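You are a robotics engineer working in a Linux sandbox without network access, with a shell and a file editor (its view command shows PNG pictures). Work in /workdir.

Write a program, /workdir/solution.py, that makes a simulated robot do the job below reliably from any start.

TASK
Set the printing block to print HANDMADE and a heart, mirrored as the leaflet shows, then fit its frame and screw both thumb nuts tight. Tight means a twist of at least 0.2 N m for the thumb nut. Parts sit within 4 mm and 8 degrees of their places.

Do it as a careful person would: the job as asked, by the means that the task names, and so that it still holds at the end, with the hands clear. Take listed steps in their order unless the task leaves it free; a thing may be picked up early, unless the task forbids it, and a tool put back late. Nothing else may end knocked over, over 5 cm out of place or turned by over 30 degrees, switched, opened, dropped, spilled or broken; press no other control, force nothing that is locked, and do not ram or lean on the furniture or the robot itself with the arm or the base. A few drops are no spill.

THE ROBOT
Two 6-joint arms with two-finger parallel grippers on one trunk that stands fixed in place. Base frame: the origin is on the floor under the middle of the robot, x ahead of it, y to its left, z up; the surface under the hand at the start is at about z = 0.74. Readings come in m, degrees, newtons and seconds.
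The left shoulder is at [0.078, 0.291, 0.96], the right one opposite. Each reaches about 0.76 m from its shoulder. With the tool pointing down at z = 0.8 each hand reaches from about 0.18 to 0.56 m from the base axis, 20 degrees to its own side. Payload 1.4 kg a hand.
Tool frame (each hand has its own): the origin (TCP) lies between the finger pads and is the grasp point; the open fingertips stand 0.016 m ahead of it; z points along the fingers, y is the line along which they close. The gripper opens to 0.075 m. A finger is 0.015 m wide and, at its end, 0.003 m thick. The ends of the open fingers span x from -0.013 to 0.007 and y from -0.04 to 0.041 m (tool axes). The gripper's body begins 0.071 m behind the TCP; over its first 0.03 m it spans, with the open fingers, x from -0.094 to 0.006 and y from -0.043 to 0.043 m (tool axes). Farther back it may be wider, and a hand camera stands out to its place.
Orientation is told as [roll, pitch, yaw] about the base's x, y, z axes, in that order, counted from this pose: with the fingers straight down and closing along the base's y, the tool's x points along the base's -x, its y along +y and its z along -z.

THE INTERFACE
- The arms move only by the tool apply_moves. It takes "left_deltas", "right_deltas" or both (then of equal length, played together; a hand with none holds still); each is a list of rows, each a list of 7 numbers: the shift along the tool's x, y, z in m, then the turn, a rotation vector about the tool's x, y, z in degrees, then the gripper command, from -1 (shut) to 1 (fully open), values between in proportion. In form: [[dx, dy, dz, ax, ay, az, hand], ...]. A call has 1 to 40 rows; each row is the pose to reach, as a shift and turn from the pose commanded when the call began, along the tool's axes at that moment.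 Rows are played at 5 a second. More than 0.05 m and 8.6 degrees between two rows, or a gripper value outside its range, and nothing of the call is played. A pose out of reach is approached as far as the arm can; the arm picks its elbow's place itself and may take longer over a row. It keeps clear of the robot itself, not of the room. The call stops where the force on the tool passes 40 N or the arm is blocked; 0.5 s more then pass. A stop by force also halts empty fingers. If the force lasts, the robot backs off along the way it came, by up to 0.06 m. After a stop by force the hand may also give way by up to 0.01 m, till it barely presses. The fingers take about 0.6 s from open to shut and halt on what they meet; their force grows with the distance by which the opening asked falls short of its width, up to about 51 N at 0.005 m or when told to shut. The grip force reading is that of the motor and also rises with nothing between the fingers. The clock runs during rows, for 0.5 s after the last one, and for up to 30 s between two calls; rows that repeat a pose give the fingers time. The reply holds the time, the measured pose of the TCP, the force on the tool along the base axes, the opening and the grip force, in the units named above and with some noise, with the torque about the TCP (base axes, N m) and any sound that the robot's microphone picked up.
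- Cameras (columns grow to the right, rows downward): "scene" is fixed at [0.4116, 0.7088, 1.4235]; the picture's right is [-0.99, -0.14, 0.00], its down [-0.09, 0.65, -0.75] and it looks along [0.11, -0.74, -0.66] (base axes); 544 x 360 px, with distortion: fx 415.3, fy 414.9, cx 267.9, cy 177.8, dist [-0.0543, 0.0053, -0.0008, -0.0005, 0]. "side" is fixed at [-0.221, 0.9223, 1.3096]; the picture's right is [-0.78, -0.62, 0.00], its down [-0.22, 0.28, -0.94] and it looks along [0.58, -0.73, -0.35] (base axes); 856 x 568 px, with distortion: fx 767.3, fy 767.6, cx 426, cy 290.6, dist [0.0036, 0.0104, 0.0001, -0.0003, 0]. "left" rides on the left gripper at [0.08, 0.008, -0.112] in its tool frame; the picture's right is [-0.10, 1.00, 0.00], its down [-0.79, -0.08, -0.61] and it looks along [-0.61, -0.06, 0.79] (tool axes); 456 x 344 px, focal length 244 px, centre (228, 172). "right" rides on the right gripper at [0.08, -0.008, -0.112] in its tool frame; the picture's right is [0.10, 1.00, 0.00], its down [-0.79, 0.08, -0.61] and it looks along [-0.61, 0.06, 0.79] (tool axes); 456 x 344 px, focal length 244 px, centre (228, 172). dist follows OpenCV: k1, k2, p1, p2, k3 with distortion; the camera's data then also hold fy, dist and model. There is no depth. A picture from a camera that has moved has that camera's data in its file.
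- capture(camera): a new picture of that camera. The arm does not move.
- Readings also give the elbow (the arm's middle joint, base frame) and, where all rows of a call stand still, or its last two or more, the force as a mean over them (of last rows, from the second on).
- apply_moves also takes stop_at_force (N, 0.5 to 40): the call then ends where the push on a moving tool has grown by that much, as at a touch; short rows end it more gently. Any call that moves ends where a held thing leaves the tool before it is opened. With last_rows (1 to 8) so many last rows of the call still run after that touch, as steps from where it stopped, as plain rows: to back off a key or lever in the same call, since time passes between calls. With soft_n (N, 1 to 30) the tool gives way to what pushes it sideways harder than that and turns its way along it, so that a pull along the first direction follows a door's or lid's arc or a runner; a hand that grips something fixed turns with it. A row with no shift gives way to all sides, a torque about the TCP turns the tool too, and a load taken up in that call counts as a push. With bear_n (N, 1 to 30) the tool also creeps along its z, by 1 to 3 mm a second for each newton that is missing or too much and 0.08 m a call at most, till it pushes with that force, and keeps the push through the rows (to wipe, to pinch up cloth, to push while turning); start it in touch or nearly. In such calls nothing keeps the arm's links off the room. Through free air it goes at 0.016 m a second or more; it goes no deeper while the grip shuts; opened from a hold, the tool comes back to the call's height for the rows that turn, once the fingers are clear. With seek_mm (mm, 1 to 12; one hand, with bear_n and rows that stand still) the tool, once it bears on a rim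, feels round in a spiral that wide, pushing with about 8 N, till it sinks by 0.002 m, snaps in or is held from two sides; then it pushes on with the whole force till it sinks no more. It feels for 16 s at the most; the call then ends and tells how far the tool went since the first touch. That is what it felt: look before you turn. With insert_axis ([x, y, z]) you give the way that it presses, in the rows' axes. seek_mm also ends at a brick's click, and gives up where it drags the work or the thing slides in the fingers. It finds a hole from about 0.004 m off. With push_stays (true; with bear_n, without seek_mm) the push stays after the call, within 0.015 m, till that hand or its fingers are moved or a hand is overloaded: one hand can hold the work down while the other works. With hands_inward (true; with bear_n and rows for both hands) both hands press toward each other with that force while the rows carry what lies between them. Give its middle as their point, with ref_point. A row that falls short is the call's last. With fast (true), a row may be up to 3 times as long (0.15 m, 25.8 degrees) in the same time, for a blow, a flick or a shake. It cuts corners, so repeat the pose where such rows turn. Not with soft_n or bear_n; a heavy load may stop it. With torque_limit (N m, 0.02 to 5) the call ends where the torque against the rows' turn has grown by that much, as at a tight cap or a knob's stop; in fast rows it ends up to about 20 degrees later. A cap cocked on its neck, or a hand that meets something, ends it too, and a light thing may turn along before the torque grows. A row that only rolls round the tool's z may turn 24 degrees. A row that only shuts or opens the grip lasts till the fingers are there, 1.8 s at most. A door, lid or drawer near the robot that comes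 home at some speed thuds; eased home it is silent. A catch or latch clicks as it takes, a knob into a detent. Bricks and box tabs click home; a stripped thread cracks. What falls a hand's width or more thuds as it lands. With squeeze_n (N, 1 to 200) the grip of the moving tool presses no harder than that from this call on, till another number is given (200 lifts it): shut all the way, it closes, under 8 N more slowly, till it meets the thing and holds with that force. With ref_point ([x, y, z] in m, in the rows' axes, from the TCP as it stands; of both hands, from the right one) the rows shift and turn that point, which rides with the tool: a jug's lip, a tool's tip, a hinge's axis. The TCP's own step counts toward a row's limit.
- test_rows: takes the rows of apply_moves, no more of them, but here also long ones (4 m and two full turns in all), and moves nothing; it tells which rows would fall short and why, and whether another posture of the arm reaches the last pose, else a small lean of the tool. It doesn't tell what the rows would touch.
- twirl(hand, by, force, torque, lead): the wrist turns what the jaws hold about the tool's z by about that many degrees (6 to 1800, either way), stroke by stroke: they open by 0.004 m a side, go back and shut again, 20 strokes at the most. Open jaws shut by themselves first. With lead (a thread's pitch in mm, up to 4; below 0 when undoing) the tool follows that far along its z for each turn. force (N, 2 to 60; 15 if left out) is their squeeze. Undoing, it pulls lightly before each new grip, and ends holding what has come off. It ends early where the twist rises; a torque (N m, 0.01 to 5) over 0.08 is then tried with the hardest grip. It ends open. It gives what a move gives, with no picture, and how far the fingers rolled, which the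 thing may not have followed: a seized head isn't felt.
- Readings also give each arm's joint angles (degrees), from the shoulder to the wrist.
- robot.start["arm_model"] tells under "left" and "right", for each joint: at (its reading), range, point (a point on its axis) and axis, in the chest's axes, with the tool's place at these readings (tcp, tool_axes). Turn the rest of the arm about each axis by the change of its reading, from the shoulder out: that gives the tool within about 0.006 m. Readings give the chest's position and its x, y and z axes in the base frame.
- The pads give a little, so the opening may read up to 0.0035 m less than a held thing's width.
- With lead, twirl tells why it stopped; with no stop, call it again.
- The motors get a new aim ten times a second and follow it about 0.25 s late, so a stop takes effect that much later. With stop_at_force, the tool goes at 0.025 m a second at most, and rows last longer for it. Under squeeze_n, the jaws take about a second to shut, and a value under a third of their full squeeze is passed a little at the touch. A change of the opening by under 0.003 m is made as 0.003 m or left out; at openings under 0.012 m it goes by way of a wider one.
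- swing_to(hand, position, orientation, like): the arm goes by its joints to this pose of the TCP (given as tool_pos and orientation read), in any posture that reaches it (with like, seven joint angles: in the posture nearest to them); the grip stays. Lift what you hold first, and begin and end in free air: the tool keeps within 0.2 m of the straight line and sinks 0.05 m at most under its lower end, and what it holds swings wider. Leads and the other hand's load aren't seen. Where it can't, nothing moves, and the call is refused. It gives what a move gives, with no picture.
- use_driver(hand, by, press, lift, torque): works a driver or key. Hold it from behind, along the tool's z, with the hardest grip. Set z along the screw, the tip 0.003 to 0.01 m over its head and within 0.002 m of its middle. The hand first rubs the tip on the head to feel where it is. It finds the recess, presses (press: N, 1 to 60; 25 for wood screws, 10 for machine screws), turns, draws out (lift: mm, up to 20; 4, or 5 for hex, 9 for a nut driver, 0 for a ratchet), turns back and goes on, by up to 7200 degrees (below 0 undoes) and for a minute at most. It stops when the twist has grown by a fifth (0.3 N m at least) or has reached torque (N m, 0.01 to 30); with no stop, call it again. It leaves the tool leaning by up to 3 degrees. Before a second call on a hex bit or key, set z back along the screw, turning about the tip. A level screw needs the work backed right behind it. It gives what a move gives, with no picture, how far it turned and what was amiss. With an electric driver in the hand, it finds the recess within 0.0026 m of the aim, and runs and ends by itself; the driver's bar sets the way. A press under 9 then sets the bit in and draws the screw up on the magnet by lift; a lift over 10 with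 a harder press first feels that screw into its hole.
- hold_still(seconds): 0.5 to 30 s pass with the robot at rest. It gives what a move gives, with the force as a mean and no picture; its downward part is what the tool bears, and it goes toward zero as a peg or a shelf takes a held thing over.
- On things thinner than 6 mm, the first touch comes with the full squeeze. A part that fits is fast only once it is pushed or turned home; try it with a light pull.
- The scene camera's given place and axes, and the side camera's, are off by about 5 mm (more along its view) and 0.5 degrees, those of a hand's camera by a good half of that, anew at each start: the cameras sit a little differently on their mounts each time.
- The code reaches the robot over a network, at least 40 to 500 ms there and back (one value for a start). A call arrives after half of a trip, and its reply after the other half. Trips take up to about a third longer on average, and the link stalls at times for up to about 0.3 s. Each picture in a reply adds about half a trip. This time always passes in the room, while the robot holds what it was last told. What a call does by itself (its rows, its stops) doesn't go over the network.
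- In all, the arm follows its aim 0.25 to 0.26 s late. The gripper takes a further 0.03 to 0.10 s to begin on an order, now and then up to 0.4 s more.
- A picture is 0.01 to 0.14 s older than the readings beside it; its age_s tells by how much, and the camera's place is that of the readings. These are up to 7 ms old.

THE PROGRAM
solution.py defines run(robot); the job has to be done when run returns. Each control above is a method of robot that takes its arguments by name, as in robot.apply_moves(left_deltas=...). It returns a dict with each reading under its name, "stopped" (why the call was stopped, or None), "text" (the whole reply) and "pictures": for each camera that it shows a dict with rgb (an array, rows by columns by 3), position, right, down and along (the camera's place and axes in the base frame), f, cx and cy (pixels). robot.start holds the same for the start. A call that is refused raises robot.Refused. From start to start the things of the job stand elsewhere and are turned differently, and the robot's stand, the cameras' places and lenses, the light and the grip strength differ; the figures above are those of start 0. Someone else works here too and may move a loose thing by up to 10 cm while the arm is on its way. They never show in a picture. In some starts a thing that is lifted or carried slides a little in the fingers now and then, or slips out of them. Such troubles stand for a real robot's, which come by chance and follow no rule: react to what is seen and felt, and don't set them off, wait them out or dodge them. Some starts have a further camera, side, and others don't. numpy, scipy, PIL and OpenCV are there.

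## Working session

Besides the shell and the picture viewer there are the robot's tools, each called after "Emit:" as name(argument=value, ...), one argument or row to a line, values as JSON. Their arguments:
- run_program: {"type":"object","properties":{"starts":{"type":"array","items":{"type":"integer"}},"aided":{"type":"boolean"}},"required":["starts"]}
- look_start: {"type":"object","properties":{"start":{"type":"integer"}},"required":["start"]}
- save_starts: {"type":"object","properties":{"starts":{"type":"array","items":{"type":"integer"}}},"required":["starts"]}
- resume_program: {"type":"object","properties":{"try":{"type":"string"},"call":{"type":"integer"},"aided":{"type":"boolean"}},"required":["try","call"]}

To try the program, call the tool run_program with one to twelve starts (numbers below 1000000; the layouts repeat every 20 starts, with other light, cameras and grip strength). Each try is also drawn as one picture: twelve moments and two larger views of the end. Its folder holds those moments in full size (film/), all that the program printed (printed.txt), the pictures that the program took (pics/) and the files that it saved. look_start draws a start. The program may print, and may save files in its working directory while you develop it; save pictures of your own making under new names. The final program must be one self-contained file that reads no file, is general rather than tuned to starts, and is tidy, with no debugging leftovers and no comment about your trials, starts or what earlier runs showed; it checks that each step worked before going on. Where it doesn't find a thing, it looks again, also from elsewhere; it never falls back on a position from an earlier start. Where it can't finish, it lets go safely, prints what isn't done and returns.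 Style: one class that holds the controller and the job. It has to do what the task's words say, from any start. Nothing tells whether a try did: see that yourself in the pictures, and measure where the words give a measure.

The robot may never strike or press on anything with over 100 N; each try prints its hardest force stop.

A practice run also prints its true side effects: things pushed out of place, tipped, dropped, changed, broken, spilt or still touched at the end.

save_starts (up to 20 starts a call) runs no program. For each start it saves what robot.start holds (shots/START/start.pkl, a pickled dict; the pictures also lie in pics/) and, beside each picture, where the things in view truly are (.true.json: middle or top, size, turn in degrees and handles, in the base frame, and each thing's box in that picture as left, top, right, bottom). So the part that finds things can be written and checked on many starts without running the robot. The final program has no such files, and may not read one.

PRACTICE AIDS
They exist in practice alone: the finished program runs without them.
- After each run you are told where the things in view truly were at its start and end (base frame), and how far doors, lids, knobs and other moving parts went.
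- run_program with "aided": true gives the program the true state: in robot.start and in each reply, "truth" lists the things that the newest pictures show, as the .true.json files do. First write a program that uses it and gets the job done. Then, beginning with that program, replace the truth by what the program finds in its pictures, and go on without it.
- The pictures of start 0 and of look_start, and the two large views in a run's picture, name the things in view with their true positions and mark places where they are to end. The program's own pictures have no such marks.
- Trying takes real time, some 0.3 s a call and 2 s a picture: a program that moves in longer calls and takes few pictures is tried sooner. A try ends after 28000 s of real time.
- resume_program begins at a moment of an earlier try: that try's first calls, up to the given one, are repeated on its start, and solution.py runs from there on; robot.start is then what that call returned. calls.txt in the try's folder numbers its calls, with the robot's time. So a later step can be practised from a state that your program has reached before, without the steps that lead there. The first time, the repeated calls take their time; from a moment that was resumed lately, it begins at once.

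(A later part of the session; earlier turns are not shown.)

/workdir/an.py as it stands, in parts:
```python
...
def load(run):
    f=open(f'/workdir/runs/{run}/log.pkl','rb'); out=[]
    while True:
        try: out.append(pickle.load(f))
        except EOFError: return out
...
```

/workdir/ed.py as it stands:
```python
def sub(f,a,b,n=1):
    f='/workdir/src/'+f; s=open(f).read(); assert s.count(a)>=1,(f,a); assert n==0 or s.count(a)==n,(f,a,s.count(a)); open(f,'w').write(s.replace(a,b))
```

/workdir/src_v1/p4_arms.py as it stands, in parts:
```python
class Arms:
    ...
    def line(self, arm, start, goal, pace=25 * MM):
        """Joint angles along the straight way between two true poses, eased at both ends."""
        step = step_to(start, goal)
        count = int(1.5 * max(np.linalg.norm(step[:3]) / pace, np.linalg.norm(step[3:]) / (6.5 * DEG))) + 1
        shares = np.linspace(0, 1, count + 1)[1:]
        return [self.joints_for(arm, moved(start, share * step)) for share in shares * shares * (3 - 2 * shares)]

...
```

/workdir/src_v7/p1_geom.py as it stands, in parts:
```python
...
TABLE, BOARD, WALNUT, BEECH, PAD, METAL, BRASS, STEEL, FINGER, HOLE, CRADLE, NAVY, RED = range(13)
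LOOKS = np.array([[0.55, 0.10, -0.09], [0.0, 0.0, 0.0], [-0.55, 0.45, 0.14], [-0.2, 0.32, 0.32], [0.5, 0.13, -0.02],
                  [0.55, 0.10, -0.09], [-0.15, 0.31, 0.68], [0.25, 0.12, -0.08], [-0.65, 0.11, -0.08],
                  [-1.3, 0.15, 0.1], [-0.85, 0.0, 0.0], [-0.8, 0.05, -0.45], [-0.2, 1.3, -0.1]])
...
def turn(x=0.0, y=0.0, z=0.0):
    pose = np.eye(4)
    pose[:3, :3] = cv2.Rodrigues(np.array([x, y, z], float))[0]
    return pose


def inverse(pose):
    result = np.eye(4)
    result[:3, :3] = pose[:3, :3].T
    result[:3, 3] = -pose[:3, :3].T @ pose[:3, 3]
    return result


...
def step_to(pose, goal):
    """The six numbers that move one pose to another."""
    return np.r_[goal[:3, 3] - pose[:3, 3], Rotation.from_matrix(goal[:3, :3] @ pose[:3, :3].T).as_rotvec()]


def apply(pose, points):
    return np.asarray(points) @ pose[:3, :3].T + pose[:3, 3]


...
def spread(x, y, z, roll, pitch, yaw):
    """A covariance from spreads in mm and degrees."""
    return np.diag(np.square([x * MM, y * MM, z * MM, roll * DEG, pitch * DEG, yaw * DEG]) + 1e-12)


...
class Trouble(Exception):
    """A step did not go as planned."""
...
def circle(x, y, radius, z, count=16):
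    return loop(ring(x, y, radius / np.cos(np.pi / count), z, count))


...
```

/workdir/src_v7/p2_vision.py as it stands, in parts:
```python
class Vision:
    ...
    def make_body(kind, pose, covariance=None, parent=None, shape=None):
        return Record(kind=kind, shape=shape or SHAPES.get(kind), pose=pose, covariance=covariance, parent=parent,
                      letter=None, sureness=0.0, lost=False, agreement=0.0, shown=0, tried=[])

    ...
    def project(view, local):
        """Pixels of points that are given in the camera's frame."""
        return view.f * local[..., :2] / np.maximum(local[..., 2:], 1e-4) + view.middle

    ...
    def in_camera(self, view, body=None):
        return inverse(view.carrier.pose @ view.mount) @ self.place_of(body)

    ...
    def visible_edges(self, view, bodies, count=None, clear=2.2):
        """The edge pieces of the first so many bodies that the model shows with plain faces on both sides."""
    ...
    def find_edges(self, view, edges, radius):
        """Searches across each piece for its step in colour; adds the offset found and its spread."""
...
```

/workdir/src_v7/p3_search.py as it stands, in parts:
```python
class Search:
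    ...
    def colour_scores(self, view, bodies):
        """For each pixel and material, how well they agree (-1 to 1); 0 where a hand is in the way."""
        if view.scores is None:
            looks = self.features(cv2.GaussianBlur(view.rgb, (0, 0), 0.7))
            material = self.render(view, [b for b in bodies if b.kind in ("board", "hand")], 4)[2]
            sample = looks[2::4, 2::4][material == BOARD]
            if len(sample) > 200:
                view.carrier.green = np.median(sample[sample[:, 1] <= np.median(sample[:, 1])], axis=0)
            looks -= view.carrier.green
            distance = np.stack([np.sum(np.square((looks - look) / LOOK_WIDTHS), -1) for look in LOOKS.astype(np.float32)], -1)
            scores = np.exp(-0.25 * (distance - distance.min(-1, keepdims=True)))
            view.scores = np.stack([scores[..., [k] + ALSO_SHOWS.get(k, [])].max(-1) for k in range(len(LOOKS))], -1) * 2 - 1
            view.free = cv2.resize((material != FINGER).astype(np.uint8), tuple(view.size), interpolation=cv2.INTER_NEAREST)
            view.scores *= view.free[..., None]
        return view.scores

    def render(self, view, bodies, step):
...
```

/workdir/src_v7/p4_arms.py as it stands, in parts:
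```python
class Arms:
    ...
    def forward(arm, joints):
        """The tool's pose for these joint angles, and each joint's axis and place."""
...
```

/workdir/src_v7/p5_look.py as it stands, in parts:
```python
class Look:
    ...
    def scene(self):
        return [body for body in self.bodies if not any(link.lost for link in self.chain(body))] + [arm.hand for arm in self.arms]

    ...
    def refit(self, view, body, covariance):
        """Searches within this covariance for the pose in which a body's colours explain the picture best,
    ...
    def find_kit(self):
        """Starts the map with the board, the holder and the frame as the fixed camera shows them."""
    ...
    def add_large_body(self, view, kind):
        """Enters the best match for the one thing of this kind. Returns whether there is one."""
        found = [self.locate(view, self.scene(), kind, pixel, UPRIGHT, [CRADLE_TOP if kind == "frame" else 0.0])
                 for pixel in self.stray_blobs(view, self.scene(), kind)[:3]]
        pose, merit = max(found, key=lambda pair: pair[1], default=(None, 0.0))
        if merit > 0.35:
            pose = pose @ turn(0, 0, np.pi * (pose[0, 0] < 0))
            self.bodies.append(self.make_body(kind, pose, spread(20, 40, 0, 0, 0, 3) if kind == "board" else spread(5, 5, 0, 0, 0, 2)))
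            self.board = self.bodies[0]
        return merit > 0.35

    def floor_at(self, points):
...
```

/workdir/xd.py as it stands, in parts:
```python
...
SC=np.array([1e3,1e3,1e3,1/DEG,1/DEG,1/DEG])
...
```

```bash
cd /workdir && cat > t32.py <<'E'
exec(open('an.py').read())
import glob,json
class R:
    Refused=Exception
    def __init__(s,n): s.start=pickle.load(open(f'shots/{n}/start.pkl','rb'))
class Y(PrintingBlockSetter):
    def add_large_body(s,view,kind):
        r=super().add_large_body(view,kind); s.view=view
        if kind=='board': s.b0=s.board.pose
        return r
    def park(s,arm): raise Trouble('retry')
rows=[]
for n in (sys.argv[1:] or sorted(map(int,[p.split('/')[1] for p in glob.glob('shots/*')]))):
    s=Y(R(n)); t0=time.process_time()
    try: s.find_kit()
    except Trouble as e: print(n,'RETRY',[(b.kind,b.shown,round(b.agreement,2)) for b in s.bodies]); continue
    T=[t for t in json.load(open(f'shots/{n}/pics/000_scene.true.json'))['things'] if t['name']=='type holder'][0]
    rel=lambda P:(step_to(np.eye(4),inverse(s.holder.pose)@P)*SC)[[0,1,5]]
    row=np.r_[rel(s.b0)-[45,0,0],rel(s.board.pose)-[45,0,0],rel(s.frame.pose)-[135,0,0],(s.holder.pose[:2,3]-T['centre'][:2])*1e3]; rows.append(row)
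    if abs(row[3:9]).max()>6 or not s.view.fitted or s.board.agreement<.55 or abs(row[9:]).max()>20: print(n,row,'sd',(np.sqrt(np.diag(s.board.covariance))*SC)[[0,1,5]],s.view.fitted,[(b.shown,round(b.agreement,2)) for b in s.bodies[:3]],'%.1fs'%(time.process_time()-t0))
print('mean',np.mean(rows,0),'sd',np.std(rows,0),'max',np.abs(rows).max(0))
E
OMP_NUM_THREADS=1 python3 t32.py
```

```text
13 [  1.3  13.9   0.4  -0.9   7.7   0.    0.8  -0.4  -0.  -11.8  -3.8] sd [2.9 2.1 0.2] True [(94, 0.5), (79, 0.98), (101, 1.0)] 0.8s
19 [ 3.4 -0.8 -0.1  1.1  1.2  0.1  0.4  0.8  0.1  7.4 14.7] sd [2.7 3.1 0.2] True [(89, 0.5), (136, 1.0), (53, 1.0)] 0.8s
119 [ -2.  -30.9   0.4   0.6 -30.5   0.2  -0.2  -0.5   0.2  12.4   0.8] sd [ 3.2 39.8  0.2] True [(72, 0.46), (102, 0.93), (57, 1.0)] 0.8s
1009 [10.2 40.1  3.1 -0.1 32.4  0.1 -0.5  0.5  0.2 -3.5  2.4] sd [2.8 3.6 0.2] True [(87, 0.52), (135, 1.0), (102, 1.0)] 0.9s
1013 [-1.7  3.1  0.3 -0.3  6.5  0.1 -0.4  0.6  0.1 -9.5  2.3] sd [2.6 1.8 0.2] True [(94, 0.77), (135, 1.0), (101, 1.0)] 0.6s
1029 [ 6.1 32.2  0.3  0.4 43.8  0.1 -0.3  0.8  0.1 -5.2  8.1] sd [2.8 3.4 0.2] True [(78, 0.52), (81, 0.98), (101, 1.0)] 0.8s
1033 [  5.7  29.5  -0.2   2.3  31.5   0.3   1.8 -13.3   0.2  15.1  -6.1] sd [2.9 5.5 0.2] True [(84, 0.33), (103, 0.92), (50, 0.52)] 0.8s
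1034 [ 0.3 31.3  0.6 -0.3 47.6  0.  -0.2 -0.1  0.  -4.1 -5.5] sd [2.7 2.8 0.2] True [(75, 0.62), (101, 1.0), (100, 1.0)] 0.8s
1037 [ 1.4  9.1  0.   1.4  0.5  0.1  0.7  0.1  0.  -1.9  0.5] sd [2.9 3.1 0.2] True [(93, 0.49), (174, 0.86), (52, 1.0)] 0.8s
1040 [ 3.4 10.1  0.5  1.   2.4  0.   0.6  0.9 -0.  -6.8  3.4] sd [2.9 3.2 0.2] True [(90, 0.46), (172, 0.9), (52, 1.0)] 0.8s
1045 [ 0.1 28.8  0.1  0.6 46.  -0.  -0.7 -0.2 -0.   8.5  1.9] sd [2.6 3.  0.2] True [(90, 0.53), (77, 0.98), (101, 1.0)] 0.9s
1050 RETRY []
1051 [-3.3 20.8  0.8  1.4 42.1  0.1 -0.5 -0.6  0.1  0.8 -8.3] sd [2.4 3.2 0.2] True [(92, 0.55), (123, 0.9), (100, 1.0)] 0.8s
1052 [ -4.   -1.2   1.1  -0.3   6.5  -0.1  -0.8   1.8  -0.  -11.8   9.2] sd [2.9 1.9 0.2] True [(94, 1.0), (103, 1.0), (103, 1.0)] 0.6s
1054 [-10.4 -17.4  -0.4  -0.2 -18.    0.1  -0.5   0.5   0.1  10.    3.5] sd [ 2.6 40.   0.2] True [(67, 0.42), (107, 0.92), (57, 1.0)] 0.9s
1055 [  1.5 -13.5  -0.1  -3.4  -7.   -0.   -0.    0.1   0.    3.4   0.8] sd [2.5 2.3 0.2] True [(84, 0.52), (138, 0.93), (53, 1.0)] 0.8s
1057 [ 5.3 32.7  0.8  0.7 32.3  0.1 -0.6 -1.1  0.2 -5.5 -4.4] sd [2.8 3.8 0.2] True [(94, 0.52), (78, 0.96), (103, 0.79)] 0.8s
1061 RETRY [('board', 0, 0.0)]
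1064 [ 1.3 12.7 -0.4  0.7  1.2 -0.   0.3  0.1 -0.   0.7  1.3] sd [2.9 3.1 0.2] True [(92, 0.51), (157, 0.9), (52, 1.0)] 0.8s
1071 [-6.4 24.5 -0.8 -1.8  4.1  0.1 -2.1  6.4  0.1 -4.2 11.7] sd [2.7 2.1 0.2] True [(80, 1.0), (103, 0.93), (50, 0.91)] 0.7s
1074 [ 4.4 -2.8 -0.4  1.6 -3.   0.2  0.7  0.   0.1  7.1 -2.7] sd [2.8 2.4 0.2] True [(87, 0.48), (171, 0.94), (52, 1.0)] 0.8s
1077 [ 2.8 35.   0.8 -0.1 45.9  0.4 -0.   0.6  0.4 -4.  -3.7] sd [2.4 3.3 0.2] True [(65, 0.5), (93, 0.96), (55, 1.0)] 0.8s
mean [ 0.5  4.6  0.2 -0.1  3.6  0.  -0.6  0.1  0.   0.5  0.8] sd [ 3.6 13.4  0.6  1.3 11.9  0.1  0.7  1.7  0.1  6.3  6. ] max [10.4 40.1  3.1  3.4 47.6  0.6  2.3 13.3  0.4 15.1 16.6]
```

```bash
cd /workdir && cat > t33.py <<'E'
exec(open('an.py').read())
class R:
    Refused=Exception
    def __init__(s,n): s.start=pickle.load(open(f'shots/{n}/start.pkl','rb'))
class Y(PrintingBlockSetter):
    def add_large_body(s,view,kind):
        s.view=view; return super().add_large_body(view,kind)
    def locate(s,*a):
        r=super().locate(*a); print('  ',a[2],a[3],(step_to(np.eye(4),r[0])*SC)[[0,1,5]],round(r[1],2)); return r
    def park(s,arm): raise Trouble('retry')
ims=[]
for n in sys.argv[1:]:
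    s=Y(R(n)); print(n)
    try: s.find_kit()
    except Trouble: pass
    v=s.view
    print(s.scene_camera.green)
    ims.append(np.hstack([v.rgb[...,::-1].clip(0,255)]+[np.dstack([(v.scores[...,k]+1)*127]*3) for k in (BOARD,WALNUT)]).astype(np.uint8))
w=max(i.shape[1] for i in ims)
cv2.imwrite('tmp/o.png',np.vstack([np.pad(i,((0,0),(0,w-i.shape[1]),(0,0))) for i in ims]))
E
OMP_NUM_THREADS=1 python3 t33.py 1050 1061 1033 1029
```

```text
1050
   board [293.2 158.1] [529.4  98.6   1.5] 0.34
[ 4.7 -0.1  0. ]
1061
   board [302.1 230.2] [ 594.3 -242.5   61.5] 0.49
[ 5.2 -0.   0.1]
1033
   board [238.5 229.7] [533.5  60.2  -1.5] 0.4
   holder [267.6 204.7] [485.6  24.8  -1.5] 0.89
   frame [194.3 292.4] [522.8 379.7 -91.5] 0.16
   frame [220.5 193.2] [621.3  15.4  -1.5] 0.74
[ 4.4 -0.   0.2]
1029
   board [246.4 248.2] [513. 124.   0.] 0.48
   holder [261.3 215.6] [459.7  88.5   0. ] 0.88
   frame [257.8 327.2] [617.8 449.3  79.5] 0.26
   frame [209.7 223. ] [596.9  90.4   0. ] 0.8
[4.5 0.  0.2]
```

View /workdir/tmp/o.png

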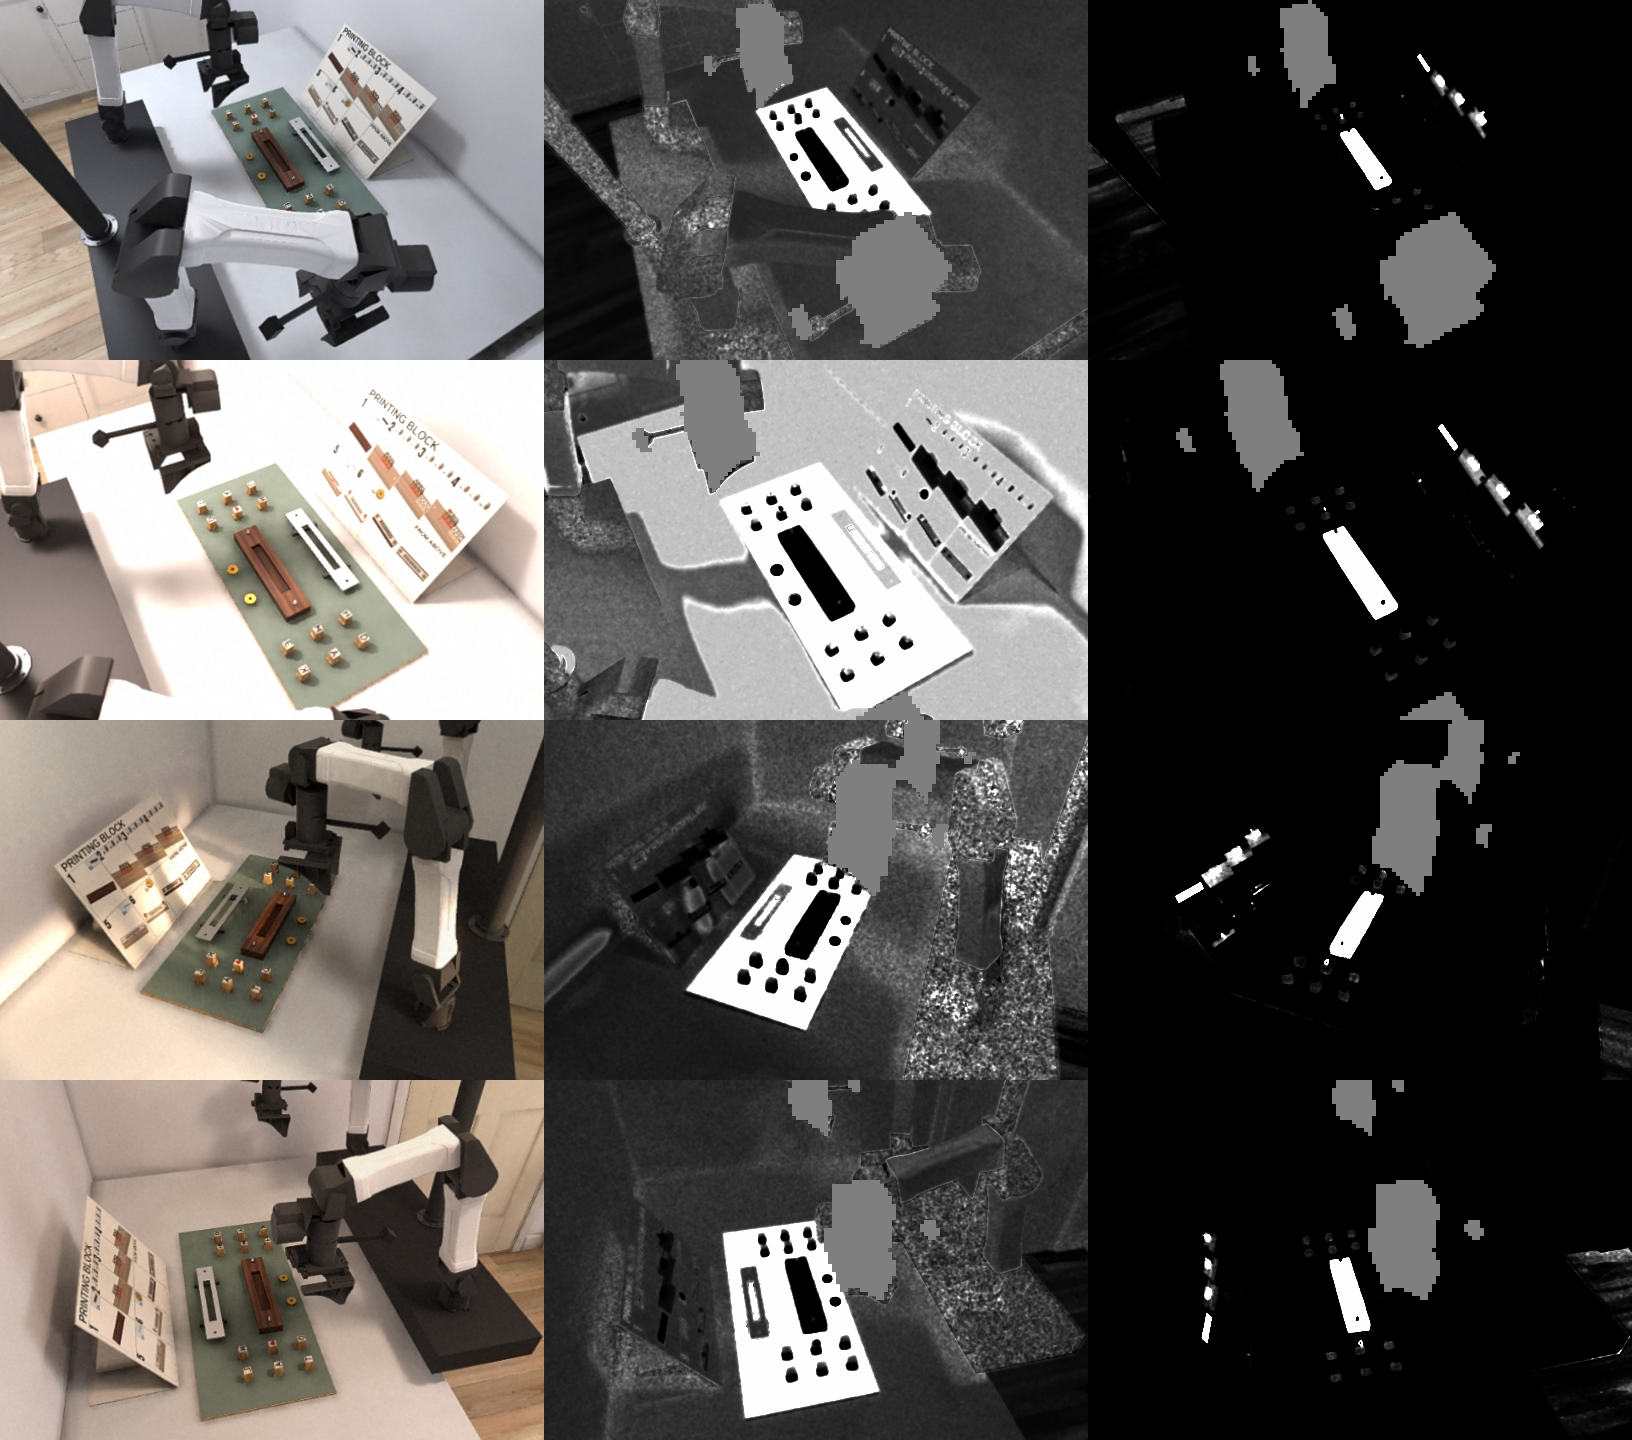

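```bash
cd /workdir && cat ed.py && python3 - <<'E'
from ed import sub
sub('p3_search.py','''            looks -= view.carrier.green
''','''            looks -= view.carrier.green
            looks[(view.rgb.max(-1) > 250) & (view.rgb.min(-1) > 215)] = LOOKS[TABLE]
''')
sub('p3_search.py','''            view.scores *= view.free[..., None]
        return view.scores
''','''            if view.carrier is self.scene_camera:
                self.blank_arms(view)
            view.scores *= view.free[..., None]
        return view.scores

    def blank_arms(self, view):
        """Marks the pixels that the arms' links may cover as not free."""
        for arm in self.arms:
            joints = apply(self.in_camera(view), self.forward(arm, arm.joints)[2])
            for point in np.linspace(joints[:-1], joints[1:], 12).reshape(-1, 3):
                if point[2] > 0.1:
                    cv2.circle(view.free, tuple(map(int, self.project(view, point))), int(view.f * 0.05 / point[2]), 0, -1)
''')
sub('p5_look.py','''        if merit > 0.35:
            pose = pose @ turn(0, 0, np.pi * (pose[0, 0] < 0))
            self.bodies.append(self.make_body(kind, pose, spread(20, 40, 0, 0, 0, 3) if kind == "board" else spread(5, 5, 0, 0, 0, 2)))
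            self.board = self.bodies[0]
        return merit > 0.35
''','''        if merit > 0.3:
            body = self.make_body(kind, pose @ turn(0, 0, np.pi * (pose[0, 0] < 0)))
            for _ in range(2):
                self.refit(view, body, spread(20, 60, 0, 0, 0, 3))
            body.covariance = spread(10, 10, 0, 0, 0, 2) if kind == "board" else spread(5, 5, 0, 0, 0, 2)
            self.bodies.append(body)
            self.board = self.bodies[0]
        return merit > 0.3
''')
E
python3 build.py xd.py; OMP_NUM_THREADS=1 python3 t32.py
```

```text
def sub(f,a,b,n=1):
    f='/workdir/src/'+f; s=open(f).read(); assert s.count(a)>=1,(f,a); assert n==0 or s.count(a)==n,(f,a,s.count(a)); open(f,'w').write(s.replace(a,b))
13 [ -2.6  -8.2  -0.   -1.1  -3.7  -0.    1.   -0.8   0.  -11.7  -5.3] sd [2.8 3.5 0.2] True [(94, 0.5), (79, 0.97), (101, 1.0)] 1.7s
19 [ 4.5  3.8  0.2  0.8  0.8  0.1  0.3  0.7  0.1  7.  13.2] sd [2.6 3.  0.2] True [(89, 0.5), (136, 1.0), (53, 1.0)] 2.5s
1013 [-0.9  5.1  0.1 -0.3  6.2  0.1 -0.4  1.   0.1 -9.7  3.6] sd [2.6 1.8 0.2] True [(94, 0.85), (135, 1.0), (101, 1.0)] 1.5s
1033 [ 5.9 -3.3  0.3  1.6  9.1  0.3  1.2 -6.   0.2 12.7 -3.8] sd [2.7 2.5 0.2] True [(79, 0.71), (102, 0.92), (50, 0.53)] 1.8s
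1037 [ 1.7  1.2  0.1  1.3  0.3  0.1  0.6 -0.1  0.  -2.5 -0. ] sd [2.8 3.  0.2] True [(93, 0.49), (174, 0.86), (52, 1.0)] 2.6s
1040 [ 2.   4.6 -0.1  0.8  1.9  0.   0.4  0.5 -0.  -8.   2.1] sd [2.8 3.  0.2] True [(88, 0.47), (172, 0.88), (52, 1.0)] 2.4s
1046 [ 3.2  4.6  0.7  0.2 -0.7  0.4  0.1  0.2  0.1  0.7 -5.7] sd [2.6 2.9 0.2] True [(88, 0.53), (114, 1.0), (53, 1.0)] 2.4s
1052 [ -1.3   2.8   0.   -0.3   6.3  -0.1  -0.8   1.7  -0.  -11.8  10.5] sd [2.8 1.9 0.2] True [(94, 1.0), (103, 1.0), (103, 1.0)] 1.4s
1061 [-0.6 -6.6  0.2 -1.7 -6.2  0.2 -0.4 -0.7  0.1 -7.8 -6. ] sd [2.3 2.1 0.2] True [(85, 0.98), (116, 0.92), (53, 1.0)] 2.4s
1064 [ 2.4  4.1 -0.1  0.5  0.6  0.   0.1 -0.1 -0.  -0.3  0.3] sd [2.8 2.7 0.2] True [(92, 0.53), (157, 0.9), (52, 1.0)] 2.4s
1071 [-5.8 -0.  -0.5 -1.9  4.3  0.1 -2.1 21.2  0.1 -5.5  9.7] sd [2.6 2.4 0.2] True [(80, 1.0), (104, 0.86), (51, 0.53)] 1.9s
1074 [ 2.6 -0.6  0.2  1.5 -3.2  0.2  0.6 -0.2  0.2  6.4 -3.5] sd [2.7 2.3 0.2] True [(87, 0.48), (171, 0.94), (52, 1.0)] 2.5s
mean [-0.1  0.8  0.1 -0.1  1.1  0.  -0.7  0.4  0.   0.2  1.1] sd [2.5 4.5 0.2 1.2 3.  0.1 0.7 2.4 0.1 6.3 6.1] max [ 6.8 12.9  0.7  3.2  9.1  0.5  2.3 21.2  0.4 13.3 18.5]
```

```bash
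cd /workdir && cat > t33.py <<'E'
exec(open('an.py').read())
class R:
    Refused=Exception
    def __init__(s,n): s.start=pickle.load(open(f'shots/{n}/start.pkl','rb'))
class Y(PrintingBlockSetter):
    def add_large_body(s,view,kind):
        s.view=view; r=super().add_large_body(view,kind); print('   ->',(step_to(np.eye(4),s.bodies[-1].pose)*SC)[[0,1,5]]); return r
    def locate(s,*a):
        r=super().locate(*a); print('  ',a[2],a[3],(step_to(np.eye(4),r[0])*SC)[[0,1,5]],round(r[1],2)); return r
    def park(s,arm): raise Trouble('retry')
ims=[]
for n in sys.argv[1:]:
    s=Y(R(n)); print(n)
    try: s.find_kit()
    except Trouble: pass
    v=s.view; B=s.scene(); E=s.visible_edges(v,B); s.find_edges(v,E,3); sc=3
    im=cv2.resize(v.rgb.clip(0,255).astype(np.uint8)[...,::-1],None,fx=sc,fy=sc,interpolation=cv2.INTER_CUBIC)
    for m,a,f,r in zip(E.middle,E.along,E.found,E.offset):
        c=(255,0,0) if not f else (0,255,0) if abs(r)<0.8 else (0,0,255)
        cv2.line(im,tuple((((m-a*0.3+0.5)*sc-0.5)*16).round().astype(int)),tuple((((m+a*0.3+0.5)*sc-0.5)*16).round().astype(int)),c,1,cv2.LINE_AA,4)
    x,y=(s.project(v,s.in_camera(v,s.board)[:3,3])*3).astype(int); y=min(y,1080-300)
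    g=cv2.resize(((v.scores[...,METAL]+1)*127).astype(np.uint8),None,fx=sc,fy=sc,interpolation=cv2.INTER_NEAREST)
    ims.append(np.hstack([im[y-300:y+300,x-350:x+350],np.dstack([g]*3)[y-300:y+300,x-350:x+350]]))
cv2.imwrite('tmp/o.png',np.vstack(ims))
E
OMP_NUM_THREADS=1 python3 t33.py 1071 1033
```

```text
1071
   board [252.8 234.9] [502.4 108.8   1.5] 0.53
   -> [502.7  82.2   1.7]
   holder [278.6 213.3] [460.3  91.6   3. ] 0.75
   -> [460.1  91.8   2.2]
   frame [232.4 202.7] [592.3 102.8   3. ] 0.68
   frame [276.9 146.4] [ 520.9 -213.5  -84. ] 0.11
   -> [590.6 107.8   2.3]
1033
   board [238.5 229.7] [533.5  60.2  -1.5] 0.4
   -> [530.5  29.6  -1.1]
   holder [267.6 204.7] [485.6  24.8  -1.5] 0.89
   -> [481.9  28.3  -1.4]
   frame [220.5 193.2] [621.3  15.4  -1.5] 0.74
   -> [619.3  24.6  -1.1]
```

View /workdir/tmp/o.png

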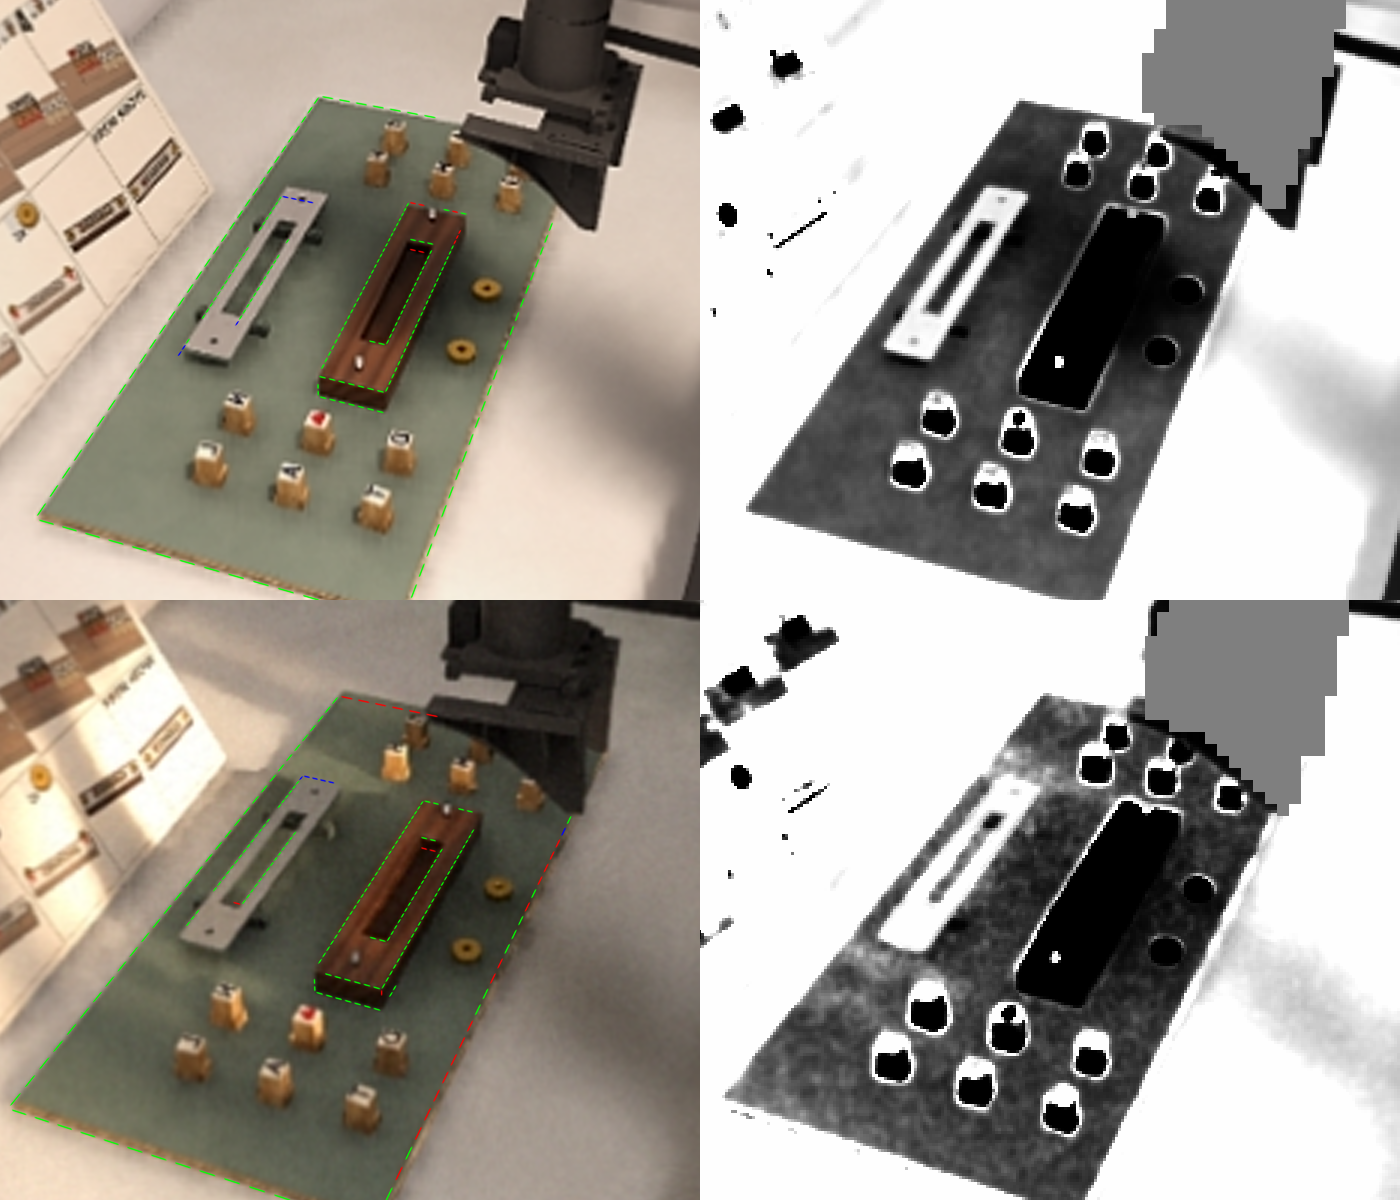

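```bash
cd /workdir && python3 - <<'E'
from ed import sub
sub('p5_look.py','''            for _ in range(2):
                self.refit(view, body, spread(20, 60, 0, 0, 0, 3))
            body.covariance = spread(10, 10, 0, 0, 0, 2) if kind == "board" else spread(5, 5, 0, 0, 0, 2)
''','''            for _ in range(2 * (kind == "board")):
                self.refit(view, body, spread(20, 60, 0, 0, 0, 3))
            body.covariance = spread(10, 10, 0, 0, 0, 2) if kind == "board" else spread(5, 5, 0, 0, 0, 2)
''')
E
python3 build.py xd.py; OMP_NUM_THREADS=1 python3 t32.py
```

```text
13 [ -1.9  -7.7  -0.   -1.2  -4.   -0.    1.1  -1.    0.  -12.4  -5.8] sd [2.9 3.5 0.2] True [(94, 0.5), (79, 0.97), (101, 1.0)] 0.8s
19 [ 3.6  2.2  0.1  1.2  1.4  0.1  0.5  0.9  0.1  7.8 14.8] sd [2.6 3.  0.2] True [(89, 0.5), (136, 1.0), (53, 1.0)] 0.8s
1013 [-1.1  6.4  0.1 -0.3  6.5  0.1 -0.4  0.6  0.1 -9.6  2.3] sd [2.6 1.8 0.2] True [(94, 0.77), (135, 1.0), (101, 1.0)] 0.8s
1033 [  3.7  -0.7   0.2   2.3   9.7   0.2   1.7 -12.9   0.2  14.8  -6.5] sd [2.8 2.6 0.2] True [(78, 0.68), (103, 0.92), (50, 0.52)] 0.8s
1037 [ 1.1  0.7  0.1  1.4  0.5  0.1  0.7  0.1  0.  -1.9  0.5] sd [2.8 3.  0.2] True [(93, 0.49), (174, 0.86), (52, 1.0)] 0.9s
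1040 [ 0.8  3.2 -0.   1.   2.5  0.   0.6  0.9 -0.  -6.9  3.4] sd [2.8 3.1 0.2] True [(90, 0.46), (172, 0.9), (52, 1.0)] 0.8s
1046 [ 2.2  2.3  0.7  0.5  0.4  0.4  0.5  0.6  0.1  1.7 -3.5] sd [2.7 2.9 0.2] True [(89, 0.51), (114, 1.0), (53, 1.0)] 0.8s
1052 [ -1.4   4.1   0.   -0.3   6.5  -0.1  -0.8   1.8  -0.  -11.8   9.2] sd [2.8 1.9 0.2] True [(94, 1.0), (103, 1.0), (103, 1.0)] 0.7s
1055 [ 2.9  2.3  0.1 -0.1  0.1  0.2 -0.   0.1  0.   3.3  0.9] sd [2.6 2.9 0.2] True [(84, 0.41), (138, 0.93), (53, 1.0)] 0.8s
1061 [-0.8 -7.6  0.2 -1.7 -6.2  0.2 -0.4 -0.6  0.1 -7.6 -5. ] sd [2.3 2.1 0.2] True [(85, 0.98), (116, 0.92), (53, 1.0)] 0.7s
1064 [ 1.3  2.9 -0.   0.8  1.3 -0.   0.3  0.2 -0.   0.8  1.5] sd [2.8 3.  0.2] True [(92, 0.51), (157, 0.9), (52, 1.0)] 0.8s
1071 [-6.8 -1.8 -0.5 -1.9  4.1  0.1 -2.1  6.5  0.1 -4.6 11.5] sd [2.6 2.1 0.2] True [(80, 1.0), (103, 0.93), (50, 0.91)] 0.9s
1074 [ 2.  -1.5  0.2  1.6 -3.   0.2  0.7  0.   0.1  7.  -2.6] sd [2.7 2.4 0.2] True [(87, 0.48), (171, 0.94), (52, 1.0)] 0.7s
mean [-0.3  0.9  0.1 -0.   1.2  0.  -0.6  0.2  0.   0.4  1. ] sd [2.2 4.6 0.2 1.3 2.9 0.1 0.7 1.7 0.1 6.3 6. ] max [ 6.8 13.3  0.7  3.2  9.7  0.6  2.3 12.9  0.4 14.8 18. ]
```

```bash
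cd /workdir && grep -n -B12 -A14 "TROUBLE" runs/035_start112/trace.txt | cut -c1-230; grep -n -B8 -A4 "out of reach" runs/035_start108/trace.txt | cut -c1-230
```

```text
177-155   move r 2 t367 miss [-0.7  0.1  1.3  0.   0.2 -0.2] open 31.2 F [0. 1. 1.] Tz -0.03  
178-156   move r 6 t369 miss [ 0.3  0.7  0.4  0.4  0.1 -0.3] open 31.2 F [ 1.  0. -3.] Tz -0.04  
179-157 look 43 r True 238 0.81 inn [-0.3  0.  -0.2 -0.1  0.   0. ] 0.5s  [('frame', None, 67, 0.59, False)]
180-157 STEP set the E in place 8 t369 wall 476
181-158   move r 6 t372 miss [-0.1  0.8 -0.2  0.1  0.4 -0.1] open 31.2 F [ 0.  0. -4.] Tz -0.01  
182-158 PLAN block E left psi -2 slant 40 tilt 0 cost 0.00 None 0.1s
183-159   move r 19 t376 miss [ 0.8  0.5  2.1 -0.2 -0.  -0. ] open 31.2 F [ 3. -0.  0.] Tz -0.05  
184-160   move l 34 t384 miss [ 2.4 -1.6  0.8 -0.4 -0.3 -0. ] open 31.2 F [-4.  7.  1.] Tz -0.1  
185-161 look 44 l True 168 0.83 inn [ 1.5  0.7  0.3  0.1 -0.1 -0.1] 0.4s  
186-162   move l 6 t386 miss [0.3 1.9 0.3 0.3 0.1 0. ] open 31.2 F [ 1. -1.  2.] Tz -0.07  
187-163   move l 3 t388 miss [ 0.4  0.5 -0.4  0.2  0.1 -0. ] open 31.2 F [-1. -0.  2.] Tz -0.05  
188-164   move l 2 t389 miss [0. 0. 0. 0. 0. 0.] open 17.6 F [ 2. -5.  2.] Tz -0.03 stopped in row 1 (left hand): the force on the tool passed its limit at 40 N (the readings are from after the stop); the commanded pose is now the
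189:164 TROUBLE the left arm stopped: stopped in row 1 (left hand): the force on the tool passed its limit at 40 N (the readings are from after the stop); the commanded pose is now the measured one
190-164 STEP set the E in place 8 t389 wall 490
191-165   move l 2 t390 miss [ 0.   0.1  0.   0.  -0.1 -0. ] open 31.6 F [ 0. -1. -0.] Tz -0.01  
192-166   move l 6 t392 miss [-0.7  0.5 -1.3  0.3  0.2 -0.1] open 31.6 F [ 0. -0. -3.] Tz -0.05  
193-166 PLAN block E left psi -1 slant 25 tilt 0 cost 0.00 None 0.1s
194-167   move l 9 t395 miss [-1.5 -0.9 -0.2 -0.3  0.4 -0.2] open 31.6 F [-5.  7.  1.] Tz -0.04  
195-168 look 45 l True 224 0.74 inn [ 0.8 -0.2  0.3  0.1 -0.   0.2] 0.7s  [('block', 'K', 28, 0.6, False)]
196-169   move l 6 t398 miss [-1.1 -0.7 -0.9  0.   0.6 -0. ] open 31.6 F [-1.  2.  2.] Tz -0.05  
197-170   move l 3 t399 miss [-2.1  0.7 -2.8  0.1  0.6  0. ] open 31.6 F [ 2. -2.  2.] Tz -0.02  
198-171   move l 3 t400 miss [-0.7 -1.   0.6 -0.4  0.2  0.1] open 31.6 F [-0. -1.  2.] Tz 0.01  
199-172   move l 2 t402 miss [-0.8 -0.4 -0.6 -0.2  0.1  0.1] open 17.2 F [-0.  1.  1.] Tz -0.01  
200-173   move l 6 t404 miss [-0.2 -0.6  0.9 -0.1 -0.   0. ] open 17.2 F [ 1. -0. -4.] Tz -0.02  
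201-174   move l 28 t410 miss [ 0.8  1.   3.1  0.2 -0.6 -0.1] open 17.2 F [-2.  1.  2.] Tz 0.04  
202-175 look 46 l True 224 0.9 inn [ 0.2  0.   0.4  0.   0.2 -0.2] 0.1s ('held', 11, 0.82, array([-0.3,  0.1, -0.3,  0.1,  0.5, -0.1])) 
203-176   move l 5 t412 miss [ 0.2  1.3  2.3  0.3 -0.2  0.1] open 17.2 F [ 5. -2. -1.] Tz -0.05  
533-467 look 115 r True 145 0.93 inn [-0.3 -0.2  0.6 -0.  -0.1 -0.1] 0.1s  
534-468   move r 4 t978 miss [ 4.2  3.   4.3  0.4 -0.8 -0.1] open 38.8 F [-5. -2.  3.] Tz 0.02  
535-469   move r 3 t979 miss [ 3.5  1.1  3.8  0.3 -0.6 -0.2] open 38.8 F [-5. -2. -0.] Tz -0.01  
536-470   move r 3 t980 miss [ 2.5  1.6  4.5  0.3 -0.6 -0.1] open 38.8 F [-8. -3.  1.] Tz 0.0  
537-471   move r 2 t982 miss [-0.5  0.2  3.   0.3 -0.1 -0.3] open 23.8 F [0. 0. 0.] Tz 0.0  
538-472   move r 14 t987 miss [ 0.8 -0.6  1.3 -0.3 -0.4  0.1] open 23.5 F [-8. -8.  1.] Tz 0.08  
539-473   move r 2 t988 miss [-0.5 -2.2 -0.3 -0.4 -0.2 -0.1] open 38.4 F [-4. -2.  0.] Tz -0.01  
540-474   move r 4 t989 miss [ 1.7  0.3  1.1  0.1 -0.9  0.1] open 38.4 F [ 0. -1. -2.] Tz 0.03  
541:474 TROUBLE a pose is out of reach
542-474 STEP screw the right nut tight t989 wall 1609
543-475   move l 2 t990 miss [-0.5  0.1 -0.6  0.1 -0.   0.2] open 73.8 F [-0.  0.  2.] Tz 0.07  
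544-476   move l 6 t992 miss [-0.7 -0.9 -1.6  0.1  0.2  0.1] open 73.8 F [ 0.  0. -3.] Tz 0.0  
545-477   move l 27 t998 miss [-0.1 -0.1  0.7 -0.1  0.1 -0.1] open 73.8 F [ 4. -0.  0.] Tz -0.07  
```

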